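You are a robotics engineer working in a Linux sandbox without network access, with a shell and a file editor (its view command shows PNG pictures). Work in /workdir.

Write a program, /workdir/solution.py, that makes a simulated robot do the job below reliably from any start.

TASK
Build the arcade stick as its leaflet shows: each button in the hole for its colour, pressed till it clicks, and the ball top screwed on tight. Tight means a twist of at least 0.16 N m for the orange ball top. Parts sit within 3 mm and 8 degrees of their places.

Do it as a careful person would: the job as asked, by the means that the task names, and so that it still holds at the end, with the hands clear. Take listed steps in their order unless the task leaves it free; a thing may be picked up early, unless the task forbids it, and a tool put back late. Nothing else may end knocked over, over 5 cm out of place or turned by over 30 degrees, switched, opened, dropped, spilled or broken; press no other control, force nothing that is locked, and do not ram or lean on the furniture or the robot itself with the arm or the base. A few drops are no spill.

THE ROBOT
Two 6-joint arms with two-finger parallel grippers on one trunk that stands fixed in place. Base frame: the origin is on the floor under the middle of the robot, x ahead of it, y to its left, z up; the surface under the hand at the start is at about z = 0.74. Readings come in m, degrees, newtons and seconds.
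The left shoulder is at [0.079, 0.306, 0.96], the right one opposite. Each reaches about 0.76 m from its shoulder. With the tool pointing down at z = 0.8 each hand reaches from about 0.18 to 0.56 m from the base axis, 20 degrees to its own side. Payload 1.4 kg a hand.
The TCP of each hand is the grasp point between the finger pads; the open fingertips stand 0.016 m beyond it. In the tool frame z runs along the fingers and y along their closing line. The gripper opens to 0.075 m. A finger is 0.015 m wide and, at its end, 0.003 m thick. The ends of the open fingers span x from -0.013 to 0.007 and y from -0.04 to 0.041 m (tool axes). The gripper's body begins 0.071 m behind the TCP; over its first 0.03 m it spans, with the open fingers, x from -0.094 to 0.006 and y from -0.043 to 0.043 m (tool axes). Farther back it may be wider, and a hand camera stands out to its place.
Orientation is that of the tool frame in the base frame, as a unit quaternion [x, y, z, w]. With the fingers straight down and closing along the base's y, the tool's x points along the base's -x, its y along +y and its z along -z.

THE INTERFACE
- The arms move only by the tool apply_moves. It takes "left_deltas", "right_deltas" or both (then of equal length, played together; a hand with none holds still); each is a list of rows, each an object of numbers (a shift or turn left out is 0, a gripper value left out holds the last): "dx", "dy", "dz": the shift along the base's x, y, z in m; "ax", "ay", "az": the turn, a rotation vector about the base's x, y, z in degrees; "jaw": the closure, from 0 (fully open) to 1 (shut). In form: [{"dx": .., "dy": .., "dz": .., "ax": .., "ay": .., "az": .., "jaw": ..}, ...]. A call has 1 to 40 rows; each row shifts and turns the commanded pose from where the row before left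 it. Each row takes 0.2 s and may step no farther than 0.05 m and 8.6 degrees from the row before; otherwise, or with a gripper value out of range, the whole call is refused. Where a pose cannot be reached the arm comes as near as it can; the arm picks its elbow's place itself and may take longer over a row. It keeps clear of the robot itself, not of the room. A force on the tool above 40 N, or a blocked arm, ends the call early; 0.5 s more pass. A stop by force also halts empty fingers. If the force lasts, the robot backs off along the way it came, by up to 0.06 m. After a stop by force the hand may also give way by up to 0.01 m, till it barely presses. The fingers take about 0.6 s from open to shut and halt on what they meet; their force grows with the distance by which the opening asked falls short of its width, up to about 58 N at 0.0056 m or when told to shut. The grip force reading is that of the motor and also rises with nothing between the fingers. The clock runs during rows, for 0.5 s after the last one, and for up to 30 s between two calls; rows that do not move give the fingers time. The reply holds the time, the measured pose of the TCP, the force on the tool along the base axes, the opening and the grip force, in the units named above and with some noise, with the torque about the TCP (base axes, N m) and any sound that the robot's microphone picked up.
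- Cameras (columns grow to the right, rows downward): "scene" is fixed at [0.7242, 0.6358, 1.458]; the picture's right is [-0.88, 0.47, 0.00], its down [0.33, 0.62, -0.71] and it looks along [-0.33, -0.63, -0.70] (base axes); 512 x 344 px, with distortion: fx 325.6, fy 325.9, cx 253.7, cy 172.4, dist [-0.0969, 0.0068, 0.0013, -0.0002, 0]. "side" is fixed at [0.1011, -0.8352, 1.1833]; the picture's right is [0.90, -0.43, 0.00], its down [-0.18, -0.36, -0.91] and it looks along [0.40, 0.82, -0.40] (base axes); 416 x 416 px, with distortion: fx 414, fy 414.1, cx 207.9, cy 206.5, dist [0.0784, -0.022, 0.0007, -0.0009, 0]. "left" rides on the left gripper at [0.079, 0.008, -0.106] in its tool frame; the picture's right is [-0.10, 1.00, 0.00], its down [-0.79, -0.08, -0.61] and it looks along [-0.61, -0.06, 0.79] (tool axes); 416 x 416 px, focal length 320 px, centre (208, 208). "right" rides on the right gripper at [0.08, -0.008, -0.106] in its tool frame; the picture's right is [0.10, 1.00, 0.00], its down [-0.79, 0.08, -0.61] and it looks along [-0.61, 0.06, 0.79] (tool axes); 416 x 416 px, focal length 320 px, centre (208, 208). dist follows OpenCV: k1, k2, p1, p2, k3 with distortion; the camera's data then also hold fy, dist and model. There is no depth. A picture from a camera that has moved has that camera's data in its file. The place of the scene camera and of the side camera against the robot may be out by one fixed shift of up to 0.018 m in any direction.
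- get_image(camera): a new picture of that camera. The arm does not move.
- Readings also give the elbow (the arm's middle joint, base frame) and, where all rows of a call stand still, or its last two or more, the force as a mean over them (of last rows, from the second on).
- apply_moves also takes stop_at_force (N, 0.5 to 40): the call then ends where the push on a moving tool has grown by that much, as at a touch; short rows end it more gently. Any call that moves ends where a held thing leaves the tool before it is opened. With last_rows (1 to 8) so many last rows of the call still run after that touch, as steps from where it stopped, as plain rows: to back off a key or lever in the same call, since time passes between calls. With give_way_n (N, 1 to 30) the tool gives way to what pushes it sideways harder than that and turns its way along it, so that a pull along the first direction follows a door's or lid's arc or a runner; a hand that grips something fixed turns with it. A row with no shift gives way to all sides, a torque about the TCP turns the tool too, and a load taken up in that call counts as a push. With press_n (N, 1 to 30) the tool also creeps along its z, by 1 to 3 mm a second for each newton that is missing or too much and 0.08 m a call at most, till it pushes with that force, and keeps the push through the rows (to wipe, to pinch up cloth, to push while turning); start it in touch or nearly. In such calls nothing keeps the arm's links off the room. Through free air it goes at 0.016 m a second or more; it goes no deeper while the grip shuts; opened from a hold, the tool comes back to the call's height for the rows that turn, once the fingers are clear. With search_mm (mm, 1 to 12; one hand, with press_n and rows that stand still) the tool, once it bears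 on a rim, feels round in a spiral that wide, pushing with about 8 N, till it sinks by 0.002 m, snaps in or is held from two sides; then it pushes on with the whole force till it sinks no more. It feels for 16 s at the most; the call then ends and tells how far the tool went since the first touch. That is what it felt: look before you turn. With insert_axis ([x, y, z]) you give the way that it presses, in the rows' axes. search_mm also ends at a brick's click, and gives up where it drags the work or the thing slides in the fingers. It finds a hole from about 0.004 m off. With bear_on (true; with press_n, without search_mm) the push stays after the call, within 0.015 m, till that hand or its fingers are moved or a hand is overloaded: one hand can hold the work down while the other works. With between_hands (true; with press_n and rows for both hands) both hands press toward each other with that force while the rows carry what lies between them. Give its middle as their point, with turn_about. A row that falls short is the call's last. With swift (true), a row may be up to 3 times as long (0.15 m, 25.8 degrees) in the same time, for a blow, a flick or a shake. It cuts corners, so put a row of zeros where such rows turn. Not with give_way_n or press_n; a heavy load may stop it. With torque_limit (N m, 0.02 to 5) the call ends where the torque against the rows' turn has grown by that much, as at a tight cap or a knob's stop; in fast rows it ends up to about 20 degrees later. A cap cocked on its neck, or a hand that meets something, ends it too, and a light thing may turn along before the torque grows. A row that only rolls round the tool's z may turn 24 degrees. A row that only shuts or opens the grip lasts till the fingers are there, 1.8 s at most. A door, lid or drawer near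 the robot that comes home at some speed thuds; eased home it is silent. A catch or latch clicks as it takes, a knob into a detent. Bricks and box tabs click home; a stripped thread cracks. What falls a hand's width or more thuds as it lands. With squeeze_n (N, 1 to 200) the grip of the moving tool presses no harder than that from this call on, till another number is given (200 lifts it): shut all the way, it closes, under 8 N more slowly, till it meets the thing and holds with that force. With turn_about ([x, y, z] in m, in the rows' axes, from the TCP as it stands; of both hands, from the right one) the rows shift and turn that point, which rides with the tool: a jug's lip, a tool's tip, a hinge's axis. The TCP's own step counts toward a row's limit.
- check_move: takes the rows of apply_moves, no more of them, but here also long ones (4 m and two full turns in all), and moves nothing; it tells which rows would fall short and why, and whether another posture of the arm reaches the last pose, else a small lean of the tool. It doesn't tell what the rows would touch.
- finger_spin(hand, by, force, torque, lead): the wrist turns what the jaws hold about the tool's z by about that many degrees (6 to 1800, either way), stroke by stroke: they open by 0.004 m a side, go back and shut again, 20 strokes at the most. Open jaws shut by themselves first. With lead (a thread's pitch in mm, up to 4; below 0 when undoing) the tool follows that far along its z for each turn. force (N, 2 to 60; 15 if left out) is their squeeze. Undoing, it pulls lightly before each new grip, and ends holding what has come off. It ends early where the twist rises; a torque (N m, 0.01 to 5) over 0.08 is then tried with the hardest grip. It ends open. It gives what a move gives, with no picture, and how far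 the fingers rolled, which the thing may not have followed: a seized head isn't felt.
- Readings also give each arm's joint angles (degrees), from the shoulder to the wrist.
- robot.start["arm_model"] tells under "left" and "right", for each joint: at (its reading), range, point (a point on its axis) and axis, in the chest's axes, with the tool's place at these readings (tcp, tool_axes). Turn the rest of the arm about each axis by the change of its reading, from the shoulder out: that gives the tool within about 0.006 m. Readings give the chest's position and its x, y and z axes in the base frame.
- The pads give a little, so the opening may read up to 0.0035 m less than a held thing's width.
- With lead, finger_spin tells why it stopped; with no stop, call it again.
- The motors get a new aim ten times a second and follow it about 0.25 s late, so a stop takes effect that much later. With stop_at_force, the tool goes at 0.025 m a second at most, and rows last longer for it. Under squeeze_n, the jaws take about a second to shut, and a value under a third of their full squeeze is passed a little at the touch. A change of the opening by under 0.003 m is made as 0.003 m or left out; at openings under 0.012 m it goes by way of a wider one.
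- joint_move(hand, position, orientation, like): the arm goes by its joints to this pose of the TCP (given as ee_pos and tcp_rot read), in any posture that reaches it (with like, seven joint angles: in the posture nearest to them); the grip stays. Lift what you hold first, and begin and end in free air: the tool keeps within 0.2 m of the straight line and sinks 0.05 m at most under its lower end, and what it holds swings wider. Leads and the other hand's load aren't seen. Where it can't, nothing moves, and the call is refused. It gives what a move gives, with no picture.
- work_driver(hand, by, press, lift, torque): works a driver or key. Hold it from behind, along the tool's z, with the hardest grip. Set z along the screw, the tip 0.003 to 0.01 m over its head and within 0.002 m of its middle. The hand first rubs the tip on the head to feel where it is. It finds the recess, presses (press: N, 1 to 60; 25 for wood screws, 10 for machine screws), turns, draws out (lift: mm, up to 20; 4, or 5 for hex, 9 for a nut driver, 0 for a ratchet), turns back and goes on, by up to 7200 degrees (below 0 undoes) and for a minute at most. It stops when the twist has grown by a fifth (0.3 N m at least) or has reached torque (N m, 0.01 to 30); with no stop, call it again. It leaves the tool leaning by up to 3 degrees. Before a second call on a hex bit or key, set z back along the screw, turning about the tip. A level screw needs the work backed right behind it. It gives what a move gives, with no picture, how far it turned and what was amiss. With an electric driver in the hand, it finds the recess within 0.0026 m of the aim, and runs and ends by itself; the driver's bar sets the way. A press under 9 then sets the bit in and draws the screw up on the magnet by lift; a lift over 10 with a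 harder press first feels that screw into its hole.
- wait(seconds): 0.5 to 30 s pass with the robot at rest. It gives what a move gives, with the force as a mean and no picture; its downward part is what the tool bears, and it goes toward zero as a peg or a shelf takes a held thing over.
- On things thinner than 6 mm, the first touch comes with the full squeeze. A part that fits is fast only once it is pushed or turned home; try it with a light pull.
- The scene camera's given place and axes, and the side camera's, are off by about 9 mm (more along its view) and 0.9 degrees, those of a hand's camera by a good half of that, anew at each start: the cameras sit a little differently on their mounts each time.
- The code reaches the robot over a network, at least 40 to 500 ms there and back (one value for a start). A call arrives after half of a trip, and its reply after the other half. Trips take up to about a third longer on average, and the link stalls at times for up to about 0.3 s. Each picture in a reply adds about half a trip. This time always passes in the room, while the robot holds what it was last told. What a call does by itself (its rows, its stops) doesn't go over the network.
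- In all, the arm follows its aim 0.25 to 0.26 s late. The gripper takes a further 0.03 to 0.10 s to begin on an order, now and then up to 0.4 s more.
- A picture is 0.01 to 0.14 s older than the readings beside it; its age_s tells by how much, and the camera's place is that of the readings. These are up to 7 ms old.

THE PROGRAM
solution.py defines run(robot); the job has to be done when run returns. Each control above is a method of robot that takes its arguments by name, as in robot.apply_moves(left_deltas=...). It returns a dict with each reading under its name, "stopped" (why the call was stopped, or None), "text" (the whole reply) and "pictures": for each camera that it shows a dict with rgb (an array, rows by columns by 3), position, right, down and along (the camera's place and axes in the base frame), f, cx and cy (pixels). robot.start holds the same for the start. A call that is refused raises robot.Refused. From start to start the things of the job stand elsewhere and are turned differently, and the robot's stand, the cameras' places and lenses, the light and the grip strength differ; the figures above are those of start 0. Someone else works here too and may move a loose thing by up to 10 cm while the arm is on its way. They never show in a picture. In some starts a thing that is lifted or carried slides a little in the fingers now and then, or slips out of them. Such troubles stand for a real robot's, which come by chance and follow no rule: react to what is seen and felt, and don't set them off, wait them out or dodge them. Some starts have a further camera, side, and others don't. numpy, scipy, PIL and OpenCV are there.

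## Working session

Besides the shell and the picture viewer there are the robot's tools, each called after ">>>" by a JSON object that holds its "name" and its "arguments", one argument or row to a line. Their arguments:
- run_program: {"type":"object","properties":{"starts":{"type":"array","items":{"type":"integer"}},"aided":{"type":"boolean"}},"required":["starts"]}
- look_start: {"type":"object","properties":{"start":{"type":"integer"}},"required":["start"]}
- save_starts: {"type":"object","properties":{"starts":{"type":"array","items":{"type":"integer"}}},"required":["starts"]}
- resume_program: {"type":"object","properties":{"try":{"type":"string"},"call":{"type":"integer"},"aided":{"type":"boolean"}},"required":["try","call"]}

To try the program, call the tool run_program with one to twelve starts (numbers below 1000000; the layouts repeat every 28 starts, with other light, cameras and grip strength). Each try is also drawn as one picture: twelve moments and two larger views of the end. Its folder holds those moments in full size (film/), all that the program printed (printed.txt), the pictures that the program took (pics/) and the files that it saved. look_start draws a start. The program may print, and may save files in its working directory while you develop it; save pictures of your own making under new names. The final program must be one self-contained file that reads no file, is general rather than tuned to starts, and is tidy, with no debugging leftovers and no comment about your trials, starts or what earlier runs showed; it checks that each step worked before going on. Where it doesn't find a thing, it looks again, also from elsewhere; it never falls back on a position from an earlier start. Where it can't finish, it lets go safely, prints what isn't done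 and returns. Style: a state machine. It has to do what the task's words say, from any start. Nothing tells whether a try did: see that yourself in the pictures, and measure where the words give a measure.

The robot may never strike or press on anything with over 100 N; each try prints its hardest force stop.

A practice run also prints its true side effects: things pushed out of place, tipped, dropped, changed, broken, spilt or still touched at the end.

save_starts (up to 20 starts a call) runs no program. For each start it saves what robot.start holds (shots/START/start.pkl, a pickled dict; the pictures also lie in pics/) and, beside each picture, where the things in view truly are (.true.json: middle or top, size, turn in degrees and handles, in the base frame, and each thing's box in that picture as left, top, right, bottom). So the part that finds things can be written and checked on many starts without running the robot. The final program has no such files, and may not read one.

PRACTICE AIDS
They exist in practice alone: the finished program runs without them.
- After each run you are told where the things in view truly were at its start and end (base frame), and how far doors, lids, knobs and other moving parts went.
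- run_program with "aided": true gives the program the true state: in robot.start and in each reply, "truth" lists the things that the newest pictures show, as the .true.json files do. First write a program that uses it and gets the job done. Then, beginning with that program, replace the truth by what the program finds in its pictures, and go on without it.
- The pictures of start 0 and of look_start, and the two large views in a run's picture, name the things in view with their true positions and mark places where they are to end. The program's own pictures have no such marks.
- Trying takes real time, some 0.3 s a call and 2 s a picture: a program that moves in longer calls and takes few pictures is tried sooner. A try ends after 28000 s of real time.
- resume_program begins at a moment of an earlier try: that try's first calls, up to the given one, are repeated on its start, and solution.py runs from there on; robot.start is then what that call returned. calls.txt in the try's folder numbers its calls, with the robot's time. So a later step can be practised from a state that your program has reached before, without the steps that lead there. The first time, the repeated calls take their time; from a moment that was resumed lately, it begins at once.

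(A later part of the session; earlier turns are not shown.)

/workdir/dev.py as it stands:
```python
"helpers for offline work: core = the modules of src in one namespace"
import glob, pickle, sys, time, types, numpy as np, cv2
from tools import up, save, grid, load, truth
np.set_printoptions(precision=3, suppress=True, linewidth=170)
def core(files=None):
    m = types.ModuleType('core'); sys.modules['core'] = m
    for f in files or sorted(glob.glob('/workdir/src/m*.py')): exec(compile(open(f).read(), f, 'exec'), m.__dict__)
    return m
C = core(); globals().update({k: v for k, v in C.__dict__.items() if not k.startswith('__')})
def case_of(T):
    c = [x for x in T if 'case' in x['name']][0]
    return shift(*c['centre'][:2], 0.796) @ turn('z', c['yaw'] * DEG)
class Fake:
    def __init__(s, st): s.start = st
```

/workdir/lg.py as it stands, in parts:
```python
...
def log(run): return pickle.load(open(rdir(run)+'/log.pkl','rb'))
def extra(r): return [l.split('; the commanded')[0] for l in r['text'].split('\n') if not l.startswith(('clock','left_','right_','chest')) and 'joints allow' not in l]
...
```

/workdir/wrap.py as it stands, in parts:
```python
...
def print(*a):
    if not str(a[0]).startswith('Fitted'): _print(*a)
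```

```bash
cd /workdir && cat src/m6_builder.py
```

```text
# ---------------------------------------------------------------------------------------------
# The state machine

ROUGH_SPREAD = np.array([20 * MM, 20 * MM, 0, 0, 0, 4 * DEG])    # of a first guess at the case
ROUGH_DOUBT = columns(*ROUGH_SPREAD)
MOST_SETBACKS = 9          # in one step
AWKWARD = 9                # the cost of a hold from which on it may pay to slide the case
MOST_SLIDES = 3            # in one step
MOST_SHIFT, MOST_SWING = 41 * MM, 18 * DEG      # of the case, from where it stood


def levelled(case):
    return shift(*case[:2, 3], TABLE + CASE_HEIGHT) @ turn('z', bearing(case[:3, 0]))


def most_typical(fits):
    """Of several fits to one part, the one that the others bear out best."""
    axes = np.array([carry(fit.pose, np.outer([0, 30 * MM], UP)).ravel() for fit in fits])
    return fits[(length(axes[:, None] - axes) @ [fit.score ** 2 for fit in fits]).argmin()]


class Builder:
    """Each state is a method that returns the next state."""

    def __init__(self, robot):
        self.link, self.bench = Link(robot), Bench()
        self.hands = [Hand(Arm(self.link, side), self.bench) for side in SIDES]
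        self.hand = self.hands[0]          # the one at work
        self.views, self.surveys = [], 0
        self.home = None                   # where the case stood before it was slid
        self.part = self.transfer = self.focus = None
        self.touched = False               # whether the step's part has been brought to its seat
        self.setbacks, self.insertions, self.slides = Counter(), Counter(), Counter()

    def run(self):
        state = self.look_around
        while state:
            state = self.attempt(state)

    def attempt(self, state):
        try:
            return state()
        except (Setback, self.link.robot.Refused, ValueError, cv2.error) as setback:
            print(f'Setback: {setback}.')
            self.setbacks[self.progress] += 1
            return self.recover if self.setbacks[self.progress] <= MOST_SETBACKS else self.finish

    @property
    def progress(self):
        return len(self.bench.fitted)

    @property
    def step(self):
        return self.bench.steps[0]

    @property
    def arms(self):
        """The arms, the one at work first."""
        return [hand.arm for hand in sorted(self.hands, key=lambda hand: hand is not self.hand)]

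    def use(self, arm):
        """Puts an arm to work, with the other out of its way."""
        for hand in self.hands:
            if hand.arm is not arm:
                hand.park()
        self.hand = next(hand for hand in self.hands if hand.arm is arm)
        return self.hand

    def hand_for(self, place):
        """The hand that is to look at a place."""
        return self.use(min(self.arms, key=lambda arm: length((place - arm.chain.base)[:2])
                            + 0.06 * (arm is not self.hand.arm)))

    # -- getting to know the scene

    def look_around(self):
        swing = (0, 12, -10)[self.surveys % 3]
        self.views = [view for arm in self.arms for view in self.use(arm).survey(swing)]
        self.surveys += 1
        return self.find_case

    def sees_case(self, pose):
        """Looks closely for the case near a pose, and notes it if the printed rings bear it out."""
        self.bench.case, steps = pose, []
        least_matched, least_share = 180 - 4 * self.progress, 0.7 - 0.012 * self.progress
        for view in self.hand_for(pose[:3, 3]).views_of(pose[:3, 3], 0.27, 4):
            fit = fit_case(view, Guess(pose, ROUGH_DOUBT))
            if fit and fit.matched > least_matched and fit.share > least_share:
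                moved = length(carry(fit.pose, RING_MIDDLES) - carry(pose, RING_MIDDLES)).max()
                if self.bench.terrain and moved < 2 * MM:
                    return True
                steps.append(step_between(pose, levelled(fit.pose)))
                self.views.append(view)
                if not view.arm.calibrated:
                    break
        if steps:
            self.bench.case = levelled(displaced(pose, np.median(steps, 0)))
        return bool(steps)

    def find_case(self):
        self.hand.park()
        fixed = [View(self.link.call('get_image', camera=name)['pictures'][name])
                 for name in ('scene', 'side') if name in self.link.robot.start['pictures']]
        if self.bench.case is not None and self.sees_case(self.bench.case):
            return self.calibrate
        if any(map(self.sees_case, case_candidates(fixed + self.views)[:5])):
            return self.calibrate
        self.bench.case = None
        raise Setback('the case is not to be seen')

    def calibrate(self):
        """Has each arm look at the case from many postures, and fits its errors to what it sees."""
        for arm in self.arms:
            rough, earlier = self.bench.case, [view for view in self.views if view.arm is arm]
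            close = list(self.use(arm).views_of(rough[:3, 3], 0.2, 3 if arm.calibrated else 7))
            self.views += close
            if arm.calibrated:
                continue
            spread = ROUGH_SPREAD * (1e-3 if any(other.calibrated for other in self.arms) else 1)
            arm.sightings, arm.finger_fit = [], fit_fingers(arm, close + earlier[::4])
            for view in close + earlier:
                view.relocate()
                doubt = ROUGH_DOUBT / (1 + len(arm.sightings)) ** 2
                sighting = sight_case(view, Guess(self.bench.case, doubt))
                if sighting:
                    arm.sightings.append(sighting)
                    self.bench.case = arm.calibrate(rough, spread)
            if not arm.calibrated:
                raise Setback(f'the {arm.side} arm cannot be calibrated')
            arm.gains = white_balance(close, self.bench)
        for view in self.views:
            view.relocate()
        return self.take_stock

    def take_stock(self):
        bench = self.bench
        bench.loose, bench.terrain = [], None
        find_parts(self.views, bench, bench.missing(), habit=0.1)
        bench.terrain = Terrain(self.views, bench)
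        if bench.rack is None:
            washers = (part.guess.pose for part in bench.loose if part.shape is WASHER)
            bench.rack = next(washers, None)
        return self.choose

    # -- fetching a part

    def choose(self):
        if not self.bench.steps:
            return self.finish
        seat = self.step.seat(self.bench.case)[:3, 3]
        parts = [part for part in self.bench.loose if part.name == self.step.name]
        if not parts:
            self.focus = seat
            raise Setback(f'the {self.step.name} is not to be seen')
        self.part = min(parts, key=lambda part: length(part.place - seat))
        self.focus = self.part.place
        return self.plan if self.part.studied else self.study

    def study(self):
        """Looks at the part from several sides, to see just how it lies."""
        part, shape = self.part, self.part.shape
        nearest, yaw = 0.14 + shape.hull()[:, 0].max(), bearing(part.guess.pose[:3, 0])
        count = 4 if shape is BALL else 2
        views = list(self.hand_for(part.place).views_of(part.place, nearest, count))
        fit = examine(views, self.bench, shape, part.place[:2], yaw, 0.04, part)
        if fit is None or fit.score < 0.35:
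            self.bench.loose.remove(part)
            raise Setback(f'the {part.name} is not where it was seen')
        foot = -part.guess.pose[:3, 2]
        part.guess, part.studied = fit, True
        if shape is WASHER and on_rails(fit.pose):
            self.bench.rack = fit.pose = along_rails(views, fit.pose)
        if shape is REST and shows_underside(views, fit.pose):
            fit.pose = fit.pose @ shift(z=shape.height) @ turn('x', np.pi)
        if shape is BALL:
            axis = -find_hole(views, self.bench, part.place, foot)
            turned = turn('z', bearing(axis)) @ turn('y', np.arctan2(length(axis[:2]), axis[2]))
            fit.pose = shape.resting(shift(*part.place) @ turned @ shift(*-shape.middle),
                                     ground(self.bench, part.place[:2]))
        return self.plan

    def plan(self):
        bench, step, part = self.bench, self.step, self.part
        if self.slides[self.progress] < MOST_SLIDES and self.awkward_steps():
            self.slides[self.progress] += 1
            return self.make_room
        tilt = tilt_of(part.guess.pose)
        self.transfer = plan_transfer(
            self.arms, step, part.guess.pose, step.seat(bench.case, step.release),
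            lambda: spots_for(bench, part, lying=tilt > 45 * DEG), bench.solids(part),
            direct=part.shape is not BALL or tilt < DEG)
        if self.transfer.cost == np.inf:
            bench.loose.remove(part)
            raise Setback(f'the {part.name} is out of reach')
        return self.pick

    def awkwardness(self, step, bench):
        """The cost of the harder end of a step: taking its part, or holding it at its seat."""
        part = self.part if step is self.step else next(
            (part for part in bench.loose if part.name == step.name), None)
        poses = [step.seat(bench.case, step.release)] + ([part.guess.pose] if part else [])
        return max(min((holding_costs(arm, step.shape, pose, bench.solids(part))[0]
                        + grasp_costs(arm, step.shape)).min() for arm in self.arms)
                   for pose in poses)

    def awkward_steps(self):
        """The steps for which the case had better stand elsewhere. It is best slid by its bare
        shaft, and never by the ball, so the steps after the cover are thought of in time."""
        steps = {COVER: self.bench.steps, REST: []}.get(self.step.shape, [self.step])
        return [step for step in steps if self.awkwardness(step, self.bench) > AWKWARD]

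    def make_room(self):
        """Slides the case a little, if that brings a part or its seat within reach."""
        bench, steps = self.bench, self.awkward_steps()
        self.home = bench.case if self.home is None else self.home

        def cost(way):
            moved = bench.with_case(dragged(bench.case, way))
            step = step_between(self.home, moved.case)
            gap = min(moved.case_solid().distance(carry(part.guess.pose, part.shape.hull())).min()
                      for part in bench.loose)
            too_far = length(step[:3]) > MOST_SHIFT or length(step[3:]) > MOST_SWING
            if way.any() and (too_far or gap < 6 * MM):
                return np.inf
            return (sum(min(self.awkwardness(step, moved), 30) for step in steps)
                    + length(way) / (20 * MM) + (2 + 6 * max(1 - gap / (20 * MM), 0)) * way.any())

        ways = np.vstack([np.zeros(3)] + [circle(far * MM, 0, 18) for far in (8, 18, 28, 38)])
        way = min(ways, key=cost)
        covered = self.step.shape in (WASHER, BALL)
        height, beyond = (38 * MM, 12 * MM) if covered else (24 * MM, 6 * MM)
        handle = carry(bench.case, np.r_[STICK, height][None])[0]
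        touch = plan_touch(self.arms, handle, beyond, SHAFT_OPENING, bench.solids())
        if not way.any() or touch is None:
            self.slides[self.progress] = MOST_SLIDES
            return self.plan
        self.use(touch[0]).drag(touch[1], way)
        bench.case = dragged(bench.case, way)
        return self.plan if self.sees_case(bench.case) else self.look_around

    def pick(self):
        self.use(self.transfer.arm).take(self.part, self.transfer.take)
        return self.bring if self.transfer.spot is None else self.hand_over

    def hand_over(self):
        """Sets the part down where it can be taken in a better way."""
        tool = plan_delivery(self.hand.arm, self.hand.part, self.transfer.spot, self.bench.solids())
        if tool is None:
            return self.put_aside
        self.hand.set_down(tool)
        return self.choose

    def put_aside(self):
        hand, bench = self.hand, self.bench
        for lying in (False, True):
            spots = spots_for(bench, hand.part, lying)
            tool = plan_delivery(hand.arm, hand.part, spots, bench.solids())
            if tool is not None:
                hand.set_down(tool)
                return self.reassess
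        raise Setback(f'there is no place for the {hand.part.name}')

    # -- fitting it

    def bring(self):
        hand, step = self.hand, self.step
        seat = step.seat(self.bench.case, step.release)
        tool = plan_delivery(hand.arm, hand.part, seat, self.bench.solids(), step.care)
        if self.insertions[hand.part] >= 2 and step.shape is BALL:
            hand.try_other_foot()
        if tool is None or self.insertions[hand.part] >= 2:
            return self.put_aside
        self.insertions[hand.part] += 1
        self.focus, self.touched = seat[:3, 3], True
        hand.insert(step, tool)
        return self.inspect

    def seated(self, leeway, evidence=0.0):
        """Whether the views, on top of the evidence given, speak for the part being in its seat.
        If it is seen askew there, it is noted as loose."""
        step, fits = self.step, []
        for view in itertools.chain([self.hand.look()], self.views_of_seat()):
            lead, askew = fit_at_seat(view, self.bench, step, leeway)
            evidence += lead
            if evidence > 0.08:
                break
            fits += filter(None, [askew])
        if evidence <= 0 and len(fits) > 1 and step.shape is not BALL:
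            self.bench.loose.append(Part(step.name, step.shape, most_typical(fits), studied=True))
        return evidence > 0

    def views_of_seat(self):
        place = self.step.seat(self.bench.case)[:3, 3]
        yield from self.hand_for(place).views_of(place, 0.17, 3)

    def inspect(self):
        if not self.seated(self.step.leeway):
            raise Setback(f'the {self.step.name} is not in its seat')
        return self.secure

    def secure(self):
        ways = {BIG_BUTTON: self.press, SMALL_BUTTON: self.press, BALL: self.screw}
        return ways.get(self.step.shape, self.tick_off)

    def press(self):
        step = self.step
        cap = step.seat(self.bench.case)[:3, 3] + (step.shape.height + MM) * UP
        touch = plan_touch(self.arms, cap, FINGERTIP, 0, self.bench.solids())
        if touch is None or not self.use(touch[0]).press(touch[1]):
            raise Setback(f'the {step.name} has not clicked')
        return self.tick_off

    def screw(self):
        step = self.step
        centre = step.seat(self.bench.case, (step.home + step.release) / 2)[:3, 3] + BALL.middle
        plan = plan_stroke(self.arms, centre, BALL_OPENING, self.bench.solids())
        if plan is None:
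            raise Setback('no arm can turn the ball top')
        self.use(plan[0]).screw(plan[1])
        if not self.seated(0):
            raise Setback('the ball top is not down on the shaft')
        return self.tick_off

    def tick_off(self):
        print(f'Fitted: {self.step.name}.')
        self.bench.fitted.append(self.step)
        self.touched = False
        for hand in self.hands:
            hand.target, hand.arm.shunned = None, []
        return self.choose

    # -- when something has gone wrong

    def recover(self):
        """Gets the hand clear, and sees to it that the next try is made in another posture."""
        hand = self.hand
        if hand.part and hand.has_lost():
            self.focus = hand.arm.pose[:3, 3]
        elif hand.target is not None:
            hand.arm.shunned.append(hand.target)
        hand.target = None
        hand.get_clear()
        return self.bring if hand.part else self.reassess

    def reassess(self):
        bench = self.bench
        if bench.terrain is None or bench.case is None or not self.sees_case(bench.case):
            return self.look_around
        return self.search

    def search(self):
        """Looks for a missing part: in its seat, round the place of the trouble, all over."""
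        bench, step = self.bench, self.step
        if self.touched and step.name in bench.missing() and self.seated(step.leeway, -0.1):
            return self.secure
        if step.name in bench.missing():
            focus = np.r_[self.focus[:2], ground(bench, self.focus[:2])]
            views = list(self.hand_for(focus).views_of(focus, 0.28, 4))
            find_parts(views, bench, bench.missing(), habit=0.04)
        return self.look_around if step.name in bench.missing() else self.choose

    def finish(self):
        """Sets down what is held, gets the hands out of the way and tells what is not done."""
        for action in (self.put_aside, self.put_aside, self.hand.lay_down):
            self.attempt(self.hand.get_clear)
            if self.hand.part is None:
                break
            self.attempt(action)
        for hand in self.hands:
            self.attempt(hand.park)
        left = ', '.join(step.name for step in self.bench.steps)
        print(f'Not done: {left}.' if left else 'The arcade stick is built.')


def run(robot):
    Builder(robot).run()
```

```bash
cd /workdir && cat src/m2b_parts.py; cat e15.py flip.py g5.py gb.sh; grep -v colour runs/056_start253/trace.txt | head -120
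```

```text
# -- the parts; each has its origin in the middle of its foot, and z up

INNER_WEIGHT = 0.3      # of an edge within a part's outline, which shade may wipe out


class Shape:
    """What the parts' shapes share: how they can be held, and which poses of them look alike."""

    stands, lies = (0.0,), ()      # the tilts at which it rests on an end, and on its side
    leans = ()                     # the yaws and tilts (degrees) at which it may lean on something
    slants = np.zeros(1)           # by which the pads may be out of level as they take it

    def __init__(self, width, height, grip, holds, pitches, spins, reversible=False):
        """A hold is a place along the part's x, its x and z on the tool (all mm), and a cost."""
        self.width, self.height, self.middle, self.reversible = width, height, grip * UP, reversible
        self.grasps = np.array([
            tool_pose([along * MM, 0, grip], 0, pitch) @ shift(-x * MM, 0, -z * MM)
            for along, x, z, _ in holds for pitch in pitches * DEG])
        self.grasp_costs = np.repeat([hold[-1] for hold in holds], len(pitches))
        self.head = self           # what shows of it once it is fitted
        self.likes = turn('z', np.linspace(0, 2 * np.pi, spins, endpoint=False))
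        if reversible:
            self.likes = np.vstack([self.likes, shift(z=height) @ turn('y', np.pi) @ self.likes])

    def resting(self, pose, level):
        """The pose, raised or lowered till the part lies on a level, or one for each point."""
        return shift(z=(level - carry(pose, self.hull())[..., 2]).max(-1)) @ pose

    def lying(self, place, yaw, tilt, level):
        """The pose in which the part lies on a level, with its middle above a place."""
        middle = shift(*place) @ turn('z', yaw) @ turn('y', tilt)
        return self.resting(middle @ shift(z=-self.height / 2), level)


class Turned(Shape):
    """A part that is round about its z, given by its outline from the foot up (r, z in mm)."""

    faces = (1, 1, 0)              # the axes that span the directions in which pads can lie on it

    def __init__(self, outline, grip, bore=0.0, smooth=()):
        self.outline, self.bore = np.array(outline, float) * MM, bore * MM
        self.radius, height = self.outline.max(0)
        holds = [(0, 0, 9, 0), (0, 0, 12, 2), (0, 0, 14.5, 5), (0, 5, 15, 9)]
        pitches = np.r_[-180:180:5, 52.5, 56.5, 57.8, 59, 60.8, 61.6, 63]
        super().__init__(2 * self.radius, height, grip * MM, holds, pitches, 24, bore > 0)
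        rims = [circle(r, z, max(int(r * 2.4 / MM), 24))
                for r, z in [*self.outline, (self.bore, 0), (self.bore, height)] if r > MM]
        sharp = np.concatenate([np.full(len(rim), k not in smooth) for k, rim in enumerate(rims)])
        self.rims = np.vstack(rims), unit(np.cross(UP, np.vstack(rims))), sharp

    def solids(self, pose):
        return [drum(pose, max(r0, r1), z0, z1)
                for (r0, z0), (r1, z1) in zip(self.outline, self.outline[1:]) if z1 - z0 > MM / 2]

    def hull(self):
        return np.vstack([circle(r, z, 16) for r, z in self.outline])

    def blocks(self, points, directions):
        """Whether the part lies in the way from each point along its direction."""
        way = points[:, None] + directions[:, None] * np.geomspace(0.7, 45, 30)[:, None] * MM
        radius, heights = length(way[..., :2]), self.outline[:, 1]
        outer = np.interp(way[..., 2], heights + 1e-9 * np.arange(len(heights)), self.outline[:, 0],
                          left=0, right=0)
        return ((radius < outer - 0.05 * MM) & (radius > self.bore + 0.05 * MM)).any(1)

    def edges(self, eye):
        """Points, tangents and weights of the edges seen from a place in the part's frame."""
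        points, tangents, sharp = self.rims
        for (r0, z0), (r1, z1) in zip(self.outline, self.outline[1:]):
            if r0 == r1 and z1 - z0 > 3 * MM and length(eye[:2]) > 1.5 * r0:
                heights = np.linspace(z0 + MM, z1 - MM, int((z1 - z0) / (2 * MM)))
                angles = bearing(eye) + np.array([-1, 1]) * np.arccos(r0 / length(eye[:2]))
                sides = np.array([(r0 * np.cos(a), r0 * np.sin(a), z)
                                  for a in angles for z in heights])
                points, tangents = np.vstack([points, sides]), np.vstack([tangents, 0 * sides + UP])
                sharp = np.r_[sharp, np.ones(len(sides), bool)]
        toward = unit(eye - points)
        inner = self.blocks(points, -toward)
        seen = ~self.blocks(points, toward) & (sharp | ~inner)
        return points[seen], tangents[seen], np.where(inner, INNER_WEIGHT, 1)[seen]


class Ball(Turned):
    """A ball with a flat round its threaded hole."""

    faces = (1, 1, 1)

    def __init__(self, radius, middle):
        angles = np.r_[np.arcsin(-middle / radius), np.arange(-45, 91, 15) * DEG]
        super().__init__(np.c_[radius * np.cos(angles), middle + radius * np.sin(angles)], middle)

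    def edges(self, eye):
        toward = eye - self.middle
        sine = self.radius / length(toward)
        frame = Rotation.align_vectors([toward], [UP])[0].as_matrix()
        limb = circle(self.radius * np.sqrt(1 - sine ** 2), self.radius * sine, 60)
        return limb @ frame.T + self.middle, unit(np.cross(UP, limb)) @ frame.T, np.ones(60)


class Bar(Shape):
    """A block that is held across its y, given by its sizes and the rounding of its top (mm)."""

    faces, slants = (0, 1, 0), np.array([0, -3, 3, -6, 6]) * DEG

    def __init__(self, sizes, rounding):
        self.half, self.rounding = np.array(sizes) * MM / 2, rounding * MM
        holds = [(along, 0, 12, (along / 30) ** 2) for along in range(-90, 91, 15)]
        super().__init__(*2 * self.half[1:], self.half[2], holds, np.arange(-180, 180, 5), 2)

    def solids(self, pose):
        return [Solid(pose @ shift(z=self.half[2]), tuple(self.half))]

    def hull(self):
        x, y, z = self.half
        return np.array(list(itertools.product(np.linspace(-x, x, 12), (-y, y), (0, 2 * z))))

    def edges(self, eye):
        """Only the outline: the rounded edges within it do not show."""
        points, tangents, eye = [], [], eye - self.half[2] * UP
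        for axis, across in enumerate(([1, 2], [0, 2], [0, 1])):
            count = int(np.clip(self.half[axis] / (1.5 * MM), 4, 40))
            for signs in itertools.product((-1, 1), repeat=2):
                rounding = self.rounding * (axis == 2 or signs[1] > 0)
                middle = (self.half[across] - rounding) * signs
                toward = (eye[across] - middle) @ [1, 1j]
                grazing = np.arccos(min(rounding / abs(toward), 1))
                angles = np.angle(toward) + np.array([-grazing, grazing])
                normals = np.c_[np.cos(angles), np.sin(angles)]
                for normal in normals[(normals * signs > 0).all(1)]:
                    line = np.zeros((count, 3))
                    line[:, across] = middle + rounding * normal
                    line[:, axis] = np.linspace(-1, 1, count) * (self.half[axis] - self.rounding)
                    points.append(line + self.half[2] * UP)
                    tangents.append(np.tile(np.eye(3)[axis], (count, 1)))
        points = np.vstack(points)
        return points, np.vstack(tangents), np.ones(len(points))


def button_shape(body, flange, cap):
    head = [(flange, 21), (flange, 23.8), (cap, 25.6), (cap, 29.9), (cap / 2, 32.2), (0, 33)]
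    shape = Turned([(body, 0), (body, 21)] + head, grip=22.5, smooth=(1, 6))
    shape.head = Turned(head, grip=22.5, smooth=(4,))
    shape.stands, shape.lies = (0.0, np.pi), (np.arctan2(21, flange - body),)
    return shape


BIG_BUTTON = button_shape(14.25, 17.05, 12.55)
SMALL_BUTTON = button_shape(11.5, 13.9, 9.5)
COVER = Turned([(7.05, 0), (7.05, 31.2)], grip=23, bore=4.8)
COVER.lies = (np.pi / 2,)
WASHER = Turned([(21.1, 0), (21.1, 2.5)], grip=1.25, bore=7.8)
WASHER.leans = list(itertools.product(range(0, 360, 45), (15, 35)))
BALL = Ball(17.5, 15.5)
REST = Bar((220, 40, 17), 5)
REST.leans = [(0, tilt) for tilt in range(-24, 25, 6)]

# The washer comes on a board, lying on two rails that run along the board's x.
BOARD = Bar((124, 112, 4), 0.5)
RAILS_HALF, RAILS_HEIGHT, RAILS_PLACE = np.array([16.5, 12]) * MM, 14 * MM, 28 * MM


def edge_field(view):
    """For each pixel, the direction (as a doubled angle) and the clearness of its colour edge."""
    if view.field is None:
        smooth = cv2.GaussianBlur(view.rgb, (0, 0), 0.8)
        across, down = (cv2.Sobel(smooth, cv2.CV_32F, *order) / 8 for order in ((1, 0), (0, 1)))
        power = (across ** 2 + down ** 2).sum(2)
        floor = 4 * np.median(power) + (0.025 * smooth.mean(2)) ** 2
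        field = np.dstack([(across ** 2 - down ** 2).sum(2), 2 * (across * down).sum(2)])
        view.field = field / (power + floor)[..., None]
    return view.field


def seen_edges(view, shape, pose):
    """The part's edges that the view shows: points on the part, pixels, normals and weights."""
    points, tangents, weights = shape.edges(carry(invert(pose), view.eye[None])[0])
    places = carry(pose, points)
    pixels, normals = normals_of(view, places, tangents @ pose[:3, :3].T)
    seen = view.shows(pixels, 2)
    if view.arm:
        local = carry(invert(view.tool), places)
        seen |= ((abs(local[:, 1]) < view.opening / 2 + 2 * MM) & view.shows(pixels, 2, BY_THING)
                 & (pixels[:, 1] < 0.8 * view.size[1]))
    return points[seen], pixels[seen], normals[seen], weights[seen]


def doubled(normals):
    return np.c_[normals[:, 0] ** 2 - normals[:, 1] ** 2, 2 * normals[:, 0] * normals[:, 1]]


def edge_score(view, shape, pose):
    """How well (up to 1) the picture bears out the part's edges."""
    _, pixels, normals, weights = seen_edges(view, shape, pose)
    if len(pixels) < 8:
        return 0.0
    field = sample(edge_field(view), pixels[None], cv2.INTER_LINEAR)[0]
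    return float((field * doubled(normals)).sum(1) @ weights / (weights.sum() + 3))


def lock_on_part(view, shape, guess, draws):
    """Tries poses of a part within the guess; returns those whose edges best meet the picture's."""
    origin, doubt = guess.pose[:3, 3], guess.doubt
    along = unit(origin - view.eye)
    across = doubt[:3] - np.outer(along, along @ doubt[:3])
    spread = np.linalg.norm(across, 2) * view.focal[0] / length(origin - view.eye)
    slide = int(np.clip(3 * spread, 2, 45))
    field = np.pad(edge_field(view), [(slide, slide)] * 2 + [(0, 0)])
    windows = np.lib.stride_tricks.sliding_window_view(field, (2 * slide + 1,) * 2, (0, 1))
    offsets = np.arange(-slide, slide + 1)
    far = 0.008 * (offsets[:, None] ** 2 + offsets ** 2) / max(spread, 1) ** 2
    steps = np.random.default_rng(0).normal(size=(draws, doubt.shape[1])) * 1.2
    steps[0] = 0
    results = []
    for step, pose in zip(steps, displaced(guess.pose, steps @ doubt.T)):
        pose[:3, 3] = origin + along * ((pose[:3, 3] - origin) @ along)
        points, tangents, weights = shape.edges(carry(invert(pose), view.eye[None])[0])
        pixels, normals = normals_of(view, carry(pose, points), tangents @ pose[:3, :3].T)
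        inside = view.frames(pixels, 0)
        if inside.sum() < 8:
            continue
        u, v = np.rint(pixels[inside]).astype(int).T
        pattern = doubled(normals[inside]) * weights[inside, None] / (weights[inside].sum() + 3)
        score = np.einsum('nkij,nk->ij', windows[v, u], pattern.astype(np.float32))
        score = score - far - 0.002 * (step ** 2).sum()
        row, column = np.unravel_index(score.argmax(), score.shape)
        middle = pixels[inside].mean(0)
        old, new = view.rays([middle, middle + [column - slide, row - slide]])
        reach = length(carry(pose, points[inside]) - view.eye).mean()
        results.append((score.max(), shift(*(new - old) * reach) @ pose))
    return best_of(results, min(1 + draws // 15, 3))


def edge_finder(shape):
    def find_edges(view, pose, reach):
        points, pixels, normals, _ = seen_edges(view, shape, pose)
        if not len(points):
            return Edges(points, pixels, normals, 0)
        offsets = np.arange(-reach - 1.5, reach + 1.51, 0.5)
        values = profiles(view.rgb, pixels, normals, offsets)
        steps = length(values[:, 4:] - values[:, :-4])
        offsets = offsets[2:-2]
        summit = (steps >= np.roll(steps, 1, 1)) & (steps >= np.roll(steps, -1, 1))
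        summit[:, [0, -1]] = False
        best = (steps * summit * np.exp(-0.7 * (offsets / reach) ** 2)).argmax(1)
        _, offset = peaks(steps * (abs(offsets - offsets[best, None]) < 0.6), offsets)
        found = pixels + offset[:, None] * normals
        field = sample(edge_field(view), found[None], cv2.INTER_LINEAR)[0]
        good = summit.any(1) & ((field * doubled(normals)).sum(1) > 0.25)
        return Edges(points[good], found[good], normals[good], len(good))
    return find_edges


def fit_part(view, shape, guess, draws=30, blur=np.zeros((6, 0))):
    """The pose of a part that is expected within the guess, with its edge score.

    The columns of blur are steps by which the camera's own pose makes the part seem off. Besides,
    a part's distance is told by its size, which glare and softness make look a little off.
    """
    farther = (guess.pose[:3, 3] - view.eye) * 0.35 * MM / max(shape.width, shape.height)
    blur = Guess(guess.pose, np.r_[farther, 0, 0, 0][:, None]).widened(blur).doubt
    starts = lock_on_part(view, shape, guess.widened(blur), draws) or [guess.pose]
    fits = [fit_model([view], guess, edge_finder(shape), (2.5, 2, 1.5, 1.5), start, blur)
            for start in starts]
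    for fit in fits:
        fit.score = edge_score(view, shape, fit.seen)
    return max(fits, key=lambda fit: fit.merit)
FL = {'lie': 0}
plan0, bring0 = Builder.plan, Builder.bring
def plan1(b):
    if b.step.shape is REST and FL['lie'] == 0:
        FL['lie'] = 1
        g = b.part.guess; g.pose = g.pose @ shift(z=REST.height) @ turn('x', np.pi)
    if b.step.shape is REST and FL['lie'] == 1 and tilt_of(b.part.guess.pose) < 10 * DEG:
        FL['lie'] = 2; _print('FLIPPED', ROBOT.n()); b.focus = b.part.place; b.bench.loose.remove(b.part); return b.search
    return plan0(b)
def bring1(b):
    if b.step.shape is REST and FL['lie'] == 1: return b.put_aside
    return bring0(b)
Builder.plan, Builder.bring = plan1, bring1
def main(R):
    b = resumed(R, '052_start253', 509, 'choose'); go(b, b.choose); return b
FL = {'lie': 0}
plan0, bring0 = Builder.plan, Builder.bring
def plan1(b):
    if b.step.shape is REST and FL['lie'] == 0:
        FL['lie'] = 1
        g = b.part.guess; g.pose = g.pose @ shift(z=REST.height) @ turn('x', np.pi)
    if b.step.shape is REST and FL['lie'] == 1 and tilt_of(b.part.guess.pose) < 10 * DEG:
        FL['lie'] = 2; _print('FLIPPED', ROBOT.n()); b.focus = b.part.place; b.bench.loose.remove(b.part); return b.search
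    return plan0(b)
def bring1(b):
    if b.step.shape is REST and FL['lie'] == 1: return b.put_aside
    return bring0(b)
Builder.plan, Builder.bring = plan1, bring1
FL = {'lie': 0}
plan0, bring0 = Builder.plan, Builder.bring
def plan1(b):
    if b.step.shape is REST and FL['lie'] == 0:
        FL['lie'] = 1
        g = b.part.guess; g.pose = g.pose @ shift(z=REST.height) @ turn('x', np.pi)
    if b.step.shape is REST and FL['lie'] == 1 and tilt_of(b.part.guess.pose) < 10 * DEG:
        FL['lie'] = 2; _print('FLIPPED', ROBOT.n()); b.focus = b.part.place; b.bench.loose.remove(b.part); return b.search
    return plan0(b)
def bring1(b):
    if b.step.shape is REST and FL['lie'] == 1: return b.put_aside
    return bring0(b)
Builder.plan, Builder.bring = plan1, bring1
def main(R):
    b = Builder(R); b.run(); return b
cd /workdir; cat src/m*.py wrap.py $1 > solution.py && python3 -c "import solution"
509-509 choose 0s  === palm rest 
509-516 study 6s 0.75/0.7 0.75/1.3 
516-516 plan 10s  left cost 29.5 lean 40 spot
516-531 pick 11s 0.65/1.6 0.60/2.1 0.63/3.9 0.59/1.4 0.59/0.7 0.58/1.0 
531-537 hand_over 6s 0.70/1.6 0.70/1.1 0.70/1.1 
537-537 choose 0s  === palm rest 
537-537 plan 10s  left cost 13.6 lean 55 direct
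537-537 pick 0s  SETBACK the left arm finds no free way
537-540 recover 2s  
540-546 reassess 10s  
546-546 choose 0s  === palm rest 
546-546 plan 10s  left cost 14.5 lean 55 direct
546-557 pick 10s 0.76/2.2 0.72/1.1 0.65/0.8 
557-564 put_aside 9s 0.76/2.0 0.72/1.7 0.78/2.9 
564-566 reassess 2s  
566-566 choose 0s  === palm rest 
566-575 search 9s 0.88/2.3 0.91/3.2 0.77/0.9 
575-575 choose 0s  === palm rest 
575-579 study 3s 0.82/2.3 0.54/2.6 
579-579 plan 10s  left cost 28.0 lean 30 spot
579-589 pick 8s 0.66/0.8 0.66/1.3 0.54/1.2 
589-590 hand_over 1s  SETBACK the left arm stopped in row 12 (left hand): the held thing left the tool; the commanded pose is now the measured one
590-593 recover 1s  
593-596 reassess 1s  
596-605 search 9s 0.27/1.3 -0.05/1.0 0.80/1.9 0.90/1.8 0.63/2.3 
605-605 choose 0s  === palm rest 
605-609 study 3s 0.83/1.4 0.67/1.6 
609-609 plan 10s  left cost 28.7 lean 50 spot
609-618 pick 6s 0.79/2.5 0.74/1.0 0.75/1.0 
618-625 hand_over 9s 0.70/0.7 0.71/0.6 0.71/0.6 
625-625 choose 0s  === palm rest 
625-625 plan 10s  left cost 12.9 lean 60 direct
625-625 pick 0s  SETBACK the left arm finds no free way
625-628 recover 2s  
628-630 reassess 2s  
630-630 choose 0s  === palm rest 
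630-630 plan 10s  left cost 14.0 lean 60 direct
630-642 pick 12s 0.83/0.6 0.77/0.5 0.77/0.8 
642-652 bring 15s 0.33/2.5 0.35/1.2 0.36/0.7 
652-653 inspect 1s 0.58/2.4 0.59/1.7 
653-658 finish 4s  
```

```bash
cd /workdir && cat tt.py; python3 tt.py 056_start253 "palm rest" 615 658; sed -n 1,400p runs/056_start253/calls.txt | tail -45 | cut -c1-200; cat lg.py | head -80
```

```text
from lg import *
# tt.py RUN NAME a b: how the truth of a thing changes
L=log(sys.argv[1]); last={}
for i in range(int(sys.argv[3]),min(int(sys.argv[4])+1,len(L))):
    T=[(t['centre'],t['yaw'],t['tilt']) for t in L[i][2].get('truth',[]) if sys.argv[2] in t['name']] if L[i][0] in('get_image','start') else []
    for t in T:
        k=str(t[0])+str(t[2])
        if k not in last: print(i,t); last[k]=1
356 865.8 s apply_moves
357 873.2 s apply_moves
358 873.4 s get_image
359 879.4 s apply_moves
360 879.6 s get_image
361 889.9 s apply_moves
362 890.0 s get_image
363 893.7 s apply_moves
364 893.9 s get_image
365 896.4 s apply_moves
366 896.6 s get_image
367 897.7 s apply_moves
368 898.8 s apply_moves
369 900.7 s apply_moves
370 903.6 s apply_moves
371 905.3 s apply_moves
372 905.5 s get_image
373 908.8 s apply_moves
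374 910.7 s apply_moves
375 919.4 s apply_moves
376 920.7 s apply_moves
377 922.5 s apply_moves
378 923.4 s apply_moves
379 924.5 s apply_moves
380 926.4 s apply_moves
381 926.6 s get_image
382 930.6 s apply_moves
383 930.8 s get_image
384 937.1 s apply_moves
385 937.3 s get_image
386 942.1 s apply_moves
387 942.3 s get_image
388 948.4 s apply_moves
389 948.6 s get_image
390 951.9 s apply_moves
391 952.1 s get_image
392 955.0 s apply_moves
393 955.2 s get_image
394 956.5 s apply_moves
395 956.6 s get_image
396 957.7 s apply_moves
397 959.3 s apply_moves
398 961.2 s apply_moves
399 968.2 s apply_moves
400 970.1 s apply_moves
from dev import *
import json
SHARED = STEPS + [BIG_BUTTON, SMALL_BUTTON, COVER, WASHER, BALL, REST, BIG_BUTTON.head, SMALL_BUTTON.head, BOARD]
def rdir(run):
    run=str(run); return sorted(glob.glob('/workdir/runs/%s*'%run if '_' not in run else '/workdir/runs/'+run))[0]
def log(run): return pickle.load(open(rdir(run)+'/log.pkl','rb'))
def extra(r): return [l.split('; the commanded')[0] for l in r['text'].split('\n') if not l.startswith(('clock','left_','right_','chest')) and 'joints allow' not in l]
import functools,os
@functools.cache
def picmap(run):
    F=sorted((f for f in glob.glob(rdir(run)+'/pics/*.png') if not os.path.basename(f).startswith('000')),key=lambda f:int(os.path.basename(f).split('_')[0]))
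    N=[int(l.split()[0]) for l in open(rdir(run)+'/calls.txt') if 'get_image' in l]
    return dict(zip(N[::-1],F[::-1]))
def picture(run,i):
    f=picmap(run)[i]; return dict(json.load(open(f[:-3]+'json')),rgb=cv2.imread(f)[...,::-1].copy())
def pics(run,idx,k=1,crop=None,cols=4,name='v/a.png',gamma=0.7):
    ims=[]
    for i in idx:
        im=picture(run,i)['rgb']
        if crop: im=im[crop[1]:crop[3],crop[0]:crop[2]]
        im=(255*(up(im,k)/255.).clip(0,1)**gamma).astype(np.uint8); cv2.putText(im,str(i),(4,16),0,0.6,(255,255,0),2); ims.append(im)
    save(name,grid(ims,cols))
class FakeArm:
    def __init__(s,m): s.m=m
    def mount(s): return s.m
def fits(run,a=0,b=10**6):
    F=[d for d in pickle.load(open(rdir(run)+'/fits.pkl','rb')) if a<=d['i']<=b]; P={}
    for d in F:
        P.setdefault(d['i'],None); P[d['i']]=P[d['i']] or picture(run,d['i'])
        v=View(P[d['i']]); v.pose=d['pose']; v.opening=d['opening']; v.arm=FakeArm(invert(d['tool'])@d['pose'])
        v.hide((carry(d['tool'],p) for p in hand_pieces(v.opening)),1); d['view']=v; d['shape']=SHARED[d['shape']]
    return F
def draw(v,shape,pose,size=300,txt='',half=None,dots=True):
    P=v.project(carry(pose,shape.hull())).clip(0,415); c=(P.min(0)+P.max(0))/2; half=half or max((P.max(0)-P.min(0)).max()*0.75,12); k=size/2/half
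    M=np.array([[k,0,size/2-k*c[0]],[0,k,size/2-k*c[1]]]); im=cv2.warpAffine(v.rgb,M,(size,size),flags=cv2.INTER_CUBIC)
    im=(255*(im/max(np.percentile(im,98),1)).clip(0,1)**0.7).astype(np.uint8)
    if dots:
      for u in seen_edges(v,shape,pose)[1]: cv2.circle(im,tuple(np.rint((M@np.r_[u,1])*8).astype(int)),8,(255,0,255),-1,shift=3)
    im=np.ascontiguousarray(im[::-1,::-1]); cv2.putText(im,txt,(3,14),0,0.45,(0,255,255),1); return im
def showfits(F,size=220,cols=7,name='v/a.png',**k):
    save(name,grid([draw(d['view'],d['shape'],d['seen'],size,'%d %s s%.2f u%.1f'%(d['i'],d['state'][:4],d['score'],d['surprise']),**k) for d in F],cols))
import io
class Up(pickle.Unpickler):
    def persistent_load(s,k): return s.link if k=='link' else getattr(C,k) if isinstance(k,str) else SHARED[k]
def thaw(b,link): u=Up(io.BytesIO(b)); u.link=link; return u.load()
def snap(run,call):
    "the builder at the last snapshot at or before the call"
    S=pickle.load(open(rdir(run)+'/snaps.pkl','rb')); L=log(run); link=Link(Fake(L[0][2]))
    key=[k for k in S if k[0]!='terrain' and k[0]<=call][-1]
    for x in L[1:key[0]+1]: link.state.update(x[2])
    b=Builder.__new__(Builder); b.__dict__.update(thaw(S[key],link))
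    if b.bench.terrain is not None: b.bench.terrain=thaw(S['terrain',b.bench.terrain],link); t=b.bench.terrain; t.bounds=np.r_[MAP_CORNER,TABLE]+np.outer([0,2*CELL],t.field.shape)
    if b.bench.rack is not None and b.bench.rack.ndim==1: b.bench.rack=shift(*b.bench.rack)
    for h in b.hands:
        h.arm.chain=Chain(L[0][2],h.arm.side); h.arm.__dict__.setdefault('gains',np.ones(3)); h.arm.__dict__.setdefault('picture_offset',np.zeros(3)); h.__dict__.setdefault('target',None); h.arm.__dict__.setdefault('picture_mount',h.arm.given_mount)
    b.L,b.run_name=L,run; return b
def resnap(run,call):
    "a snapshot with the arms calibrated anew"
    S=pickle.load(open(rdir(run)+'/snaps.pkl','rb')); a=snap(run,min(k[0] for k in S if k[1]=='choose')); b=snap(run,call)
    for h,g in zip(a.hands,b.hands):
        h.arm.calibrate(a.bench.case,ROUGH_SPREAD*1e-3); g.arm.errors,g.arm.error_spread=h.arm.errors,h.arm.error_spread
    return b
def view_at(b,i):
    side=b.L[i][1]['camera']
    for x in b.L[1:i]: b.link.state.update(x[2])
    v=View(picture(b.run_name,i),b.hands[SIDES.index(side)].arm); v.n=i; return v
if __name__=='__main__':
    cmd,run,a,b=sys.argv[1],sys.argv[2],int(sys.argv[3]),int(sys.argv[4])
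    if cmd=='fits':
        F=fits(run,a,b); best={}
        for d in F:
            if d['i'] not in best or d['score']>best[d['i']]['score']: best[d['i']]=d
        showfits(F if len(F)<=14 else list(best.values())[:28])
    if cmd=='pics': pics(run,[i for i in range(a,b+1) if i in picmap(run)][:12])
    if cmd=='calls':
        L=log(run); off=int(sys.argv[5]) if len(sys.argv)>5 else 0
        for i in range(a,b+1):
            n,k,r=L[i-off]
            if n=='apply_moves':
                h='left' if 'left_deltas' in k else 'right'; rows=k[h+'_deltas']
```

```bash
cd /workdir && cat > t128.py <<'E'
from lg import *
L=log('056_start253'); print(len(L))
for j in range(615-509,len(L)):
    n,k,r=L[j]; i=j+509
    T=[t for t in r.get('truth',[]) if 'rest' in t['name']]
    s=''
    if T: t=T[0]; s=f"{np.round(t['centre'],3)} yaw {t['yaw']} tilt {t['tilt']}"
    rows=len(k.get('left_deltas',[])) if n=='apply_moves' else ''
    print(i,n[:5],rows,np.round(r.get('left_ee_pos',[0]),3),r.get('left_gripper_width'),r.get('left_grip_force'),s, [e[:90] for e in extra(r) if 'truth' not in e][:2] if n=='apply_moves' else '')
E
python3 t128.py
```

```text
152
615 get_i  [0] None None [0.388 0.19  0.748] yaw -19.0 tilt 180 
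616 apply 1 [0.395 0.184 0.758] 0.0517 0.0 [0.388 0.19  0.748] yaw -19.0 tilt 180 []
617 apply 1 [0.395 0.185 0.757] 0.0394 53.2 [0.388 0.19  0.748] yaw -19.0 tilt 180 []
618 apply 6 [0.371 0.193 0.798] 0.0394 52.9 [0.363 0.198 0.789] yaw -19.0 tilt 179 []
619 apply 40 [0.402 0.219 0.875] 0.0394 53.3 [0.397 0.231 0.875] yaw -33.0 tilt 117 []
620 apply 15 [0.429 0.214 0.892] 0.0394 52.7 [0.429 0.225 0.896] yaw -67.0 tilt 91 []
621 get_i  [0] None None [0.429 0.225 0.896] yaw -74.0 tilt 91 
622 apply 20 [0.43  0.212 0.846] 0.0394 52.9 [0.431 0.224 0.85 ] yaw 19.0 tilt 90 []
623 apply 1 [0.43  0.212 0.846] 0.0394 53.0 [0.431 0.224 0.85 ] yaw 21.0 tilt 90 []
624 apply 1 [0.43  0.212 0.847] 0.0513 0.0 [0.431 0.224 0.85 ] yaw -131.0 tilt 90 []
625 apply 6 [0.43  0.214 0.894] 0.0513 0.0 [0.431 0.224 0.85 ] yaw -131.0 tilt 90 []
626 apply 1 [0.429 0.215 0.893] 0.0513 0.1 [0.431 0.224 0.85 ] yaw -131.0 tilt 90 []
627 apply 1 [0.429 0.214 0.893] 0.0513 0.1 [0.431 0.224 0.85 ] yaw -131.0 tilt 90 []
628 apply 6 [0.429 0.215 0.9  ] 0.0513 0.0 [0.431 0.224 0.85 ] yaw -131.0 tilt 90 []
629 apply 29 [0.404 0.037 0.939] 0.0745 0.1 [0.431 0.224 0.85 ] yaw -131.0 tilt 90 []
630 get_i  [0] None None [0.431 0.224 0.85 ] yaw -131.0 tilt 90 
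631 apply 40 [0.313 0.138 0.983] 0.0513 0.0 [0.431 0.224 0.85 ] yaw -131.0 tilt 90 []
632 apply 40 [0.372 0.23  0.98 ] 0.0513 0.1 [0.431 0.224 0.85 ] yaw -131.0 tilt 90 []
633 apply 40 [0.438 0.256 0.947] 0.0513 0.1 [0.431 0.224 0.85 ] yaw -131.0 tilt 90 []
634 apply 7 [0.429 0.234 0.934] 0.0513 0.0 [0.431 0.224 0.85 ] yaw -90.0 tilt 90 []
635 get_i  [0] None None [0.431 0.224 0.85 ] yaw 90.0 tilt 90 
636 apply 14 [0.427 0.23  0.901] 0.0513 0.2 [0.431 0.224 0.85 ] yaw 90.0 tilt 90 []
637 get_i  [0] None None [0.431 0.224 0.85 ] yaw 90.0 tilt 90 
638 apply 8 [0.429 0.23  0.884] 0.0513 0.0 [0.431 0.224 0.85 ] yaw 90.0 tilt 90 []
639 get_i  [0] None None [0.431 0.224 0.85 ] yaw 90.0 tilt 90 
640 apply 1 [0.429 0.231 0.884] 0.0513 0.1 [0.431 0.224 0.85 ] yaw 90.0 tilt 90 []
641 apply 1 [0.429 0.231 0.884] 0.0394 53.1 [0.432 0.224 0.85 ] yaw -178.0 tilt 90 []
642 apply 6 [0.428 0.232 0.93 ] 0.0398 50.6 [0.43  0.225 0.851] yaw 179.0 tilt 90 []
643 apply 40 [ 0.38  -0.08   0.887] 0.0394 53.1 [ 0.476 -0.081  0.871] yaw -4.0 tilt 0 []
644 apply 4 [ 0.4   -0.105  0.849] 0.0394 53.1 [ 0.496 -0.107  0.833] yaw -4.0 tilt 1 []
645 apply 4 [ 0.406 -0.11   0.842] 0.0394 53.3 [ 0.503 -0.111  0.827] yaw -4.0 tilt 1 []
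646 get_i  [0] None None [ 0.503 -0.111  0.827] yaw -4.0 tilt 1 
647 apply 40 [ 0.407 -0.105  0.826] 0.0394 52.8 [ 0.505 -0.105  0.811] yaw -4.0 tilt 1 []
648 apply 4 [ 0.41  -0.109  0.824] 0.0394 53.0 [ 0.508 -0.108  0.811] yaw -4.0 tilt 2 []
649 apply 2 [ 0.41  -0.108  0.824] 0.0394 53.6 [ 0.508 -0.108  0.811] yaw -4.0 tilt 2 []
650 apply 1 [ 0.411 -0.109  0.824] 0.0394 53.6 [ 0.509 -0.108  0.811] yaw -3.0 tilt 2 []
651 apply 1 [ 0.41  -0.11   0.825] 0.0517 0.0 [ 0.509 -0.108  0.811] yaw -3.0 tilt 3 []
652 apply 6 [ 0.41  -0.108  0.87 ] 0.0517 0.1 [ 0.509 -0.108  0.811] yaw -3.0 tilt 3 []
653 get_i  [0] None None [ 0.509 -0.108  0.811] yaw -3.0 tilt 3 
654 apply 1 [ 0.41  -0.108  0.869] 0.0517 0.1 [ 0.509 -0.108  0.811] yaw -3.0 tilt 3 []
655 apply 1 [ 0.41  -0.108  0.869] 0.0517 0.0 [ 0.509 -0.108  0.811] yaw -3.0 tilt 3 []
656 apply 6 [ 0.411 -0.106  0.906] 0.0517 0.0 [ 0.509 -0.108  0.811] yaw -3.0 tilt 3 []
657 apply 40 [0.307 0.487 0.993] 0.0517 0.0 [ 0.509 -0.108  0.811] yaw -3.0 tilt 3 []
658 apply 11 [0.18  0.51  1.003] 0.0517 0.1 [ 0.509 -0.108  0.811] yaw -3.0 tilt 3 []
659 get_i  [0] None None [ 0.509 -0.108  0.811] yaw -3.0 tilt 3 
660 get_i  [0] None None [ 0.509 -0.108  0.811] yaw -3.0 tilt 3 
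```

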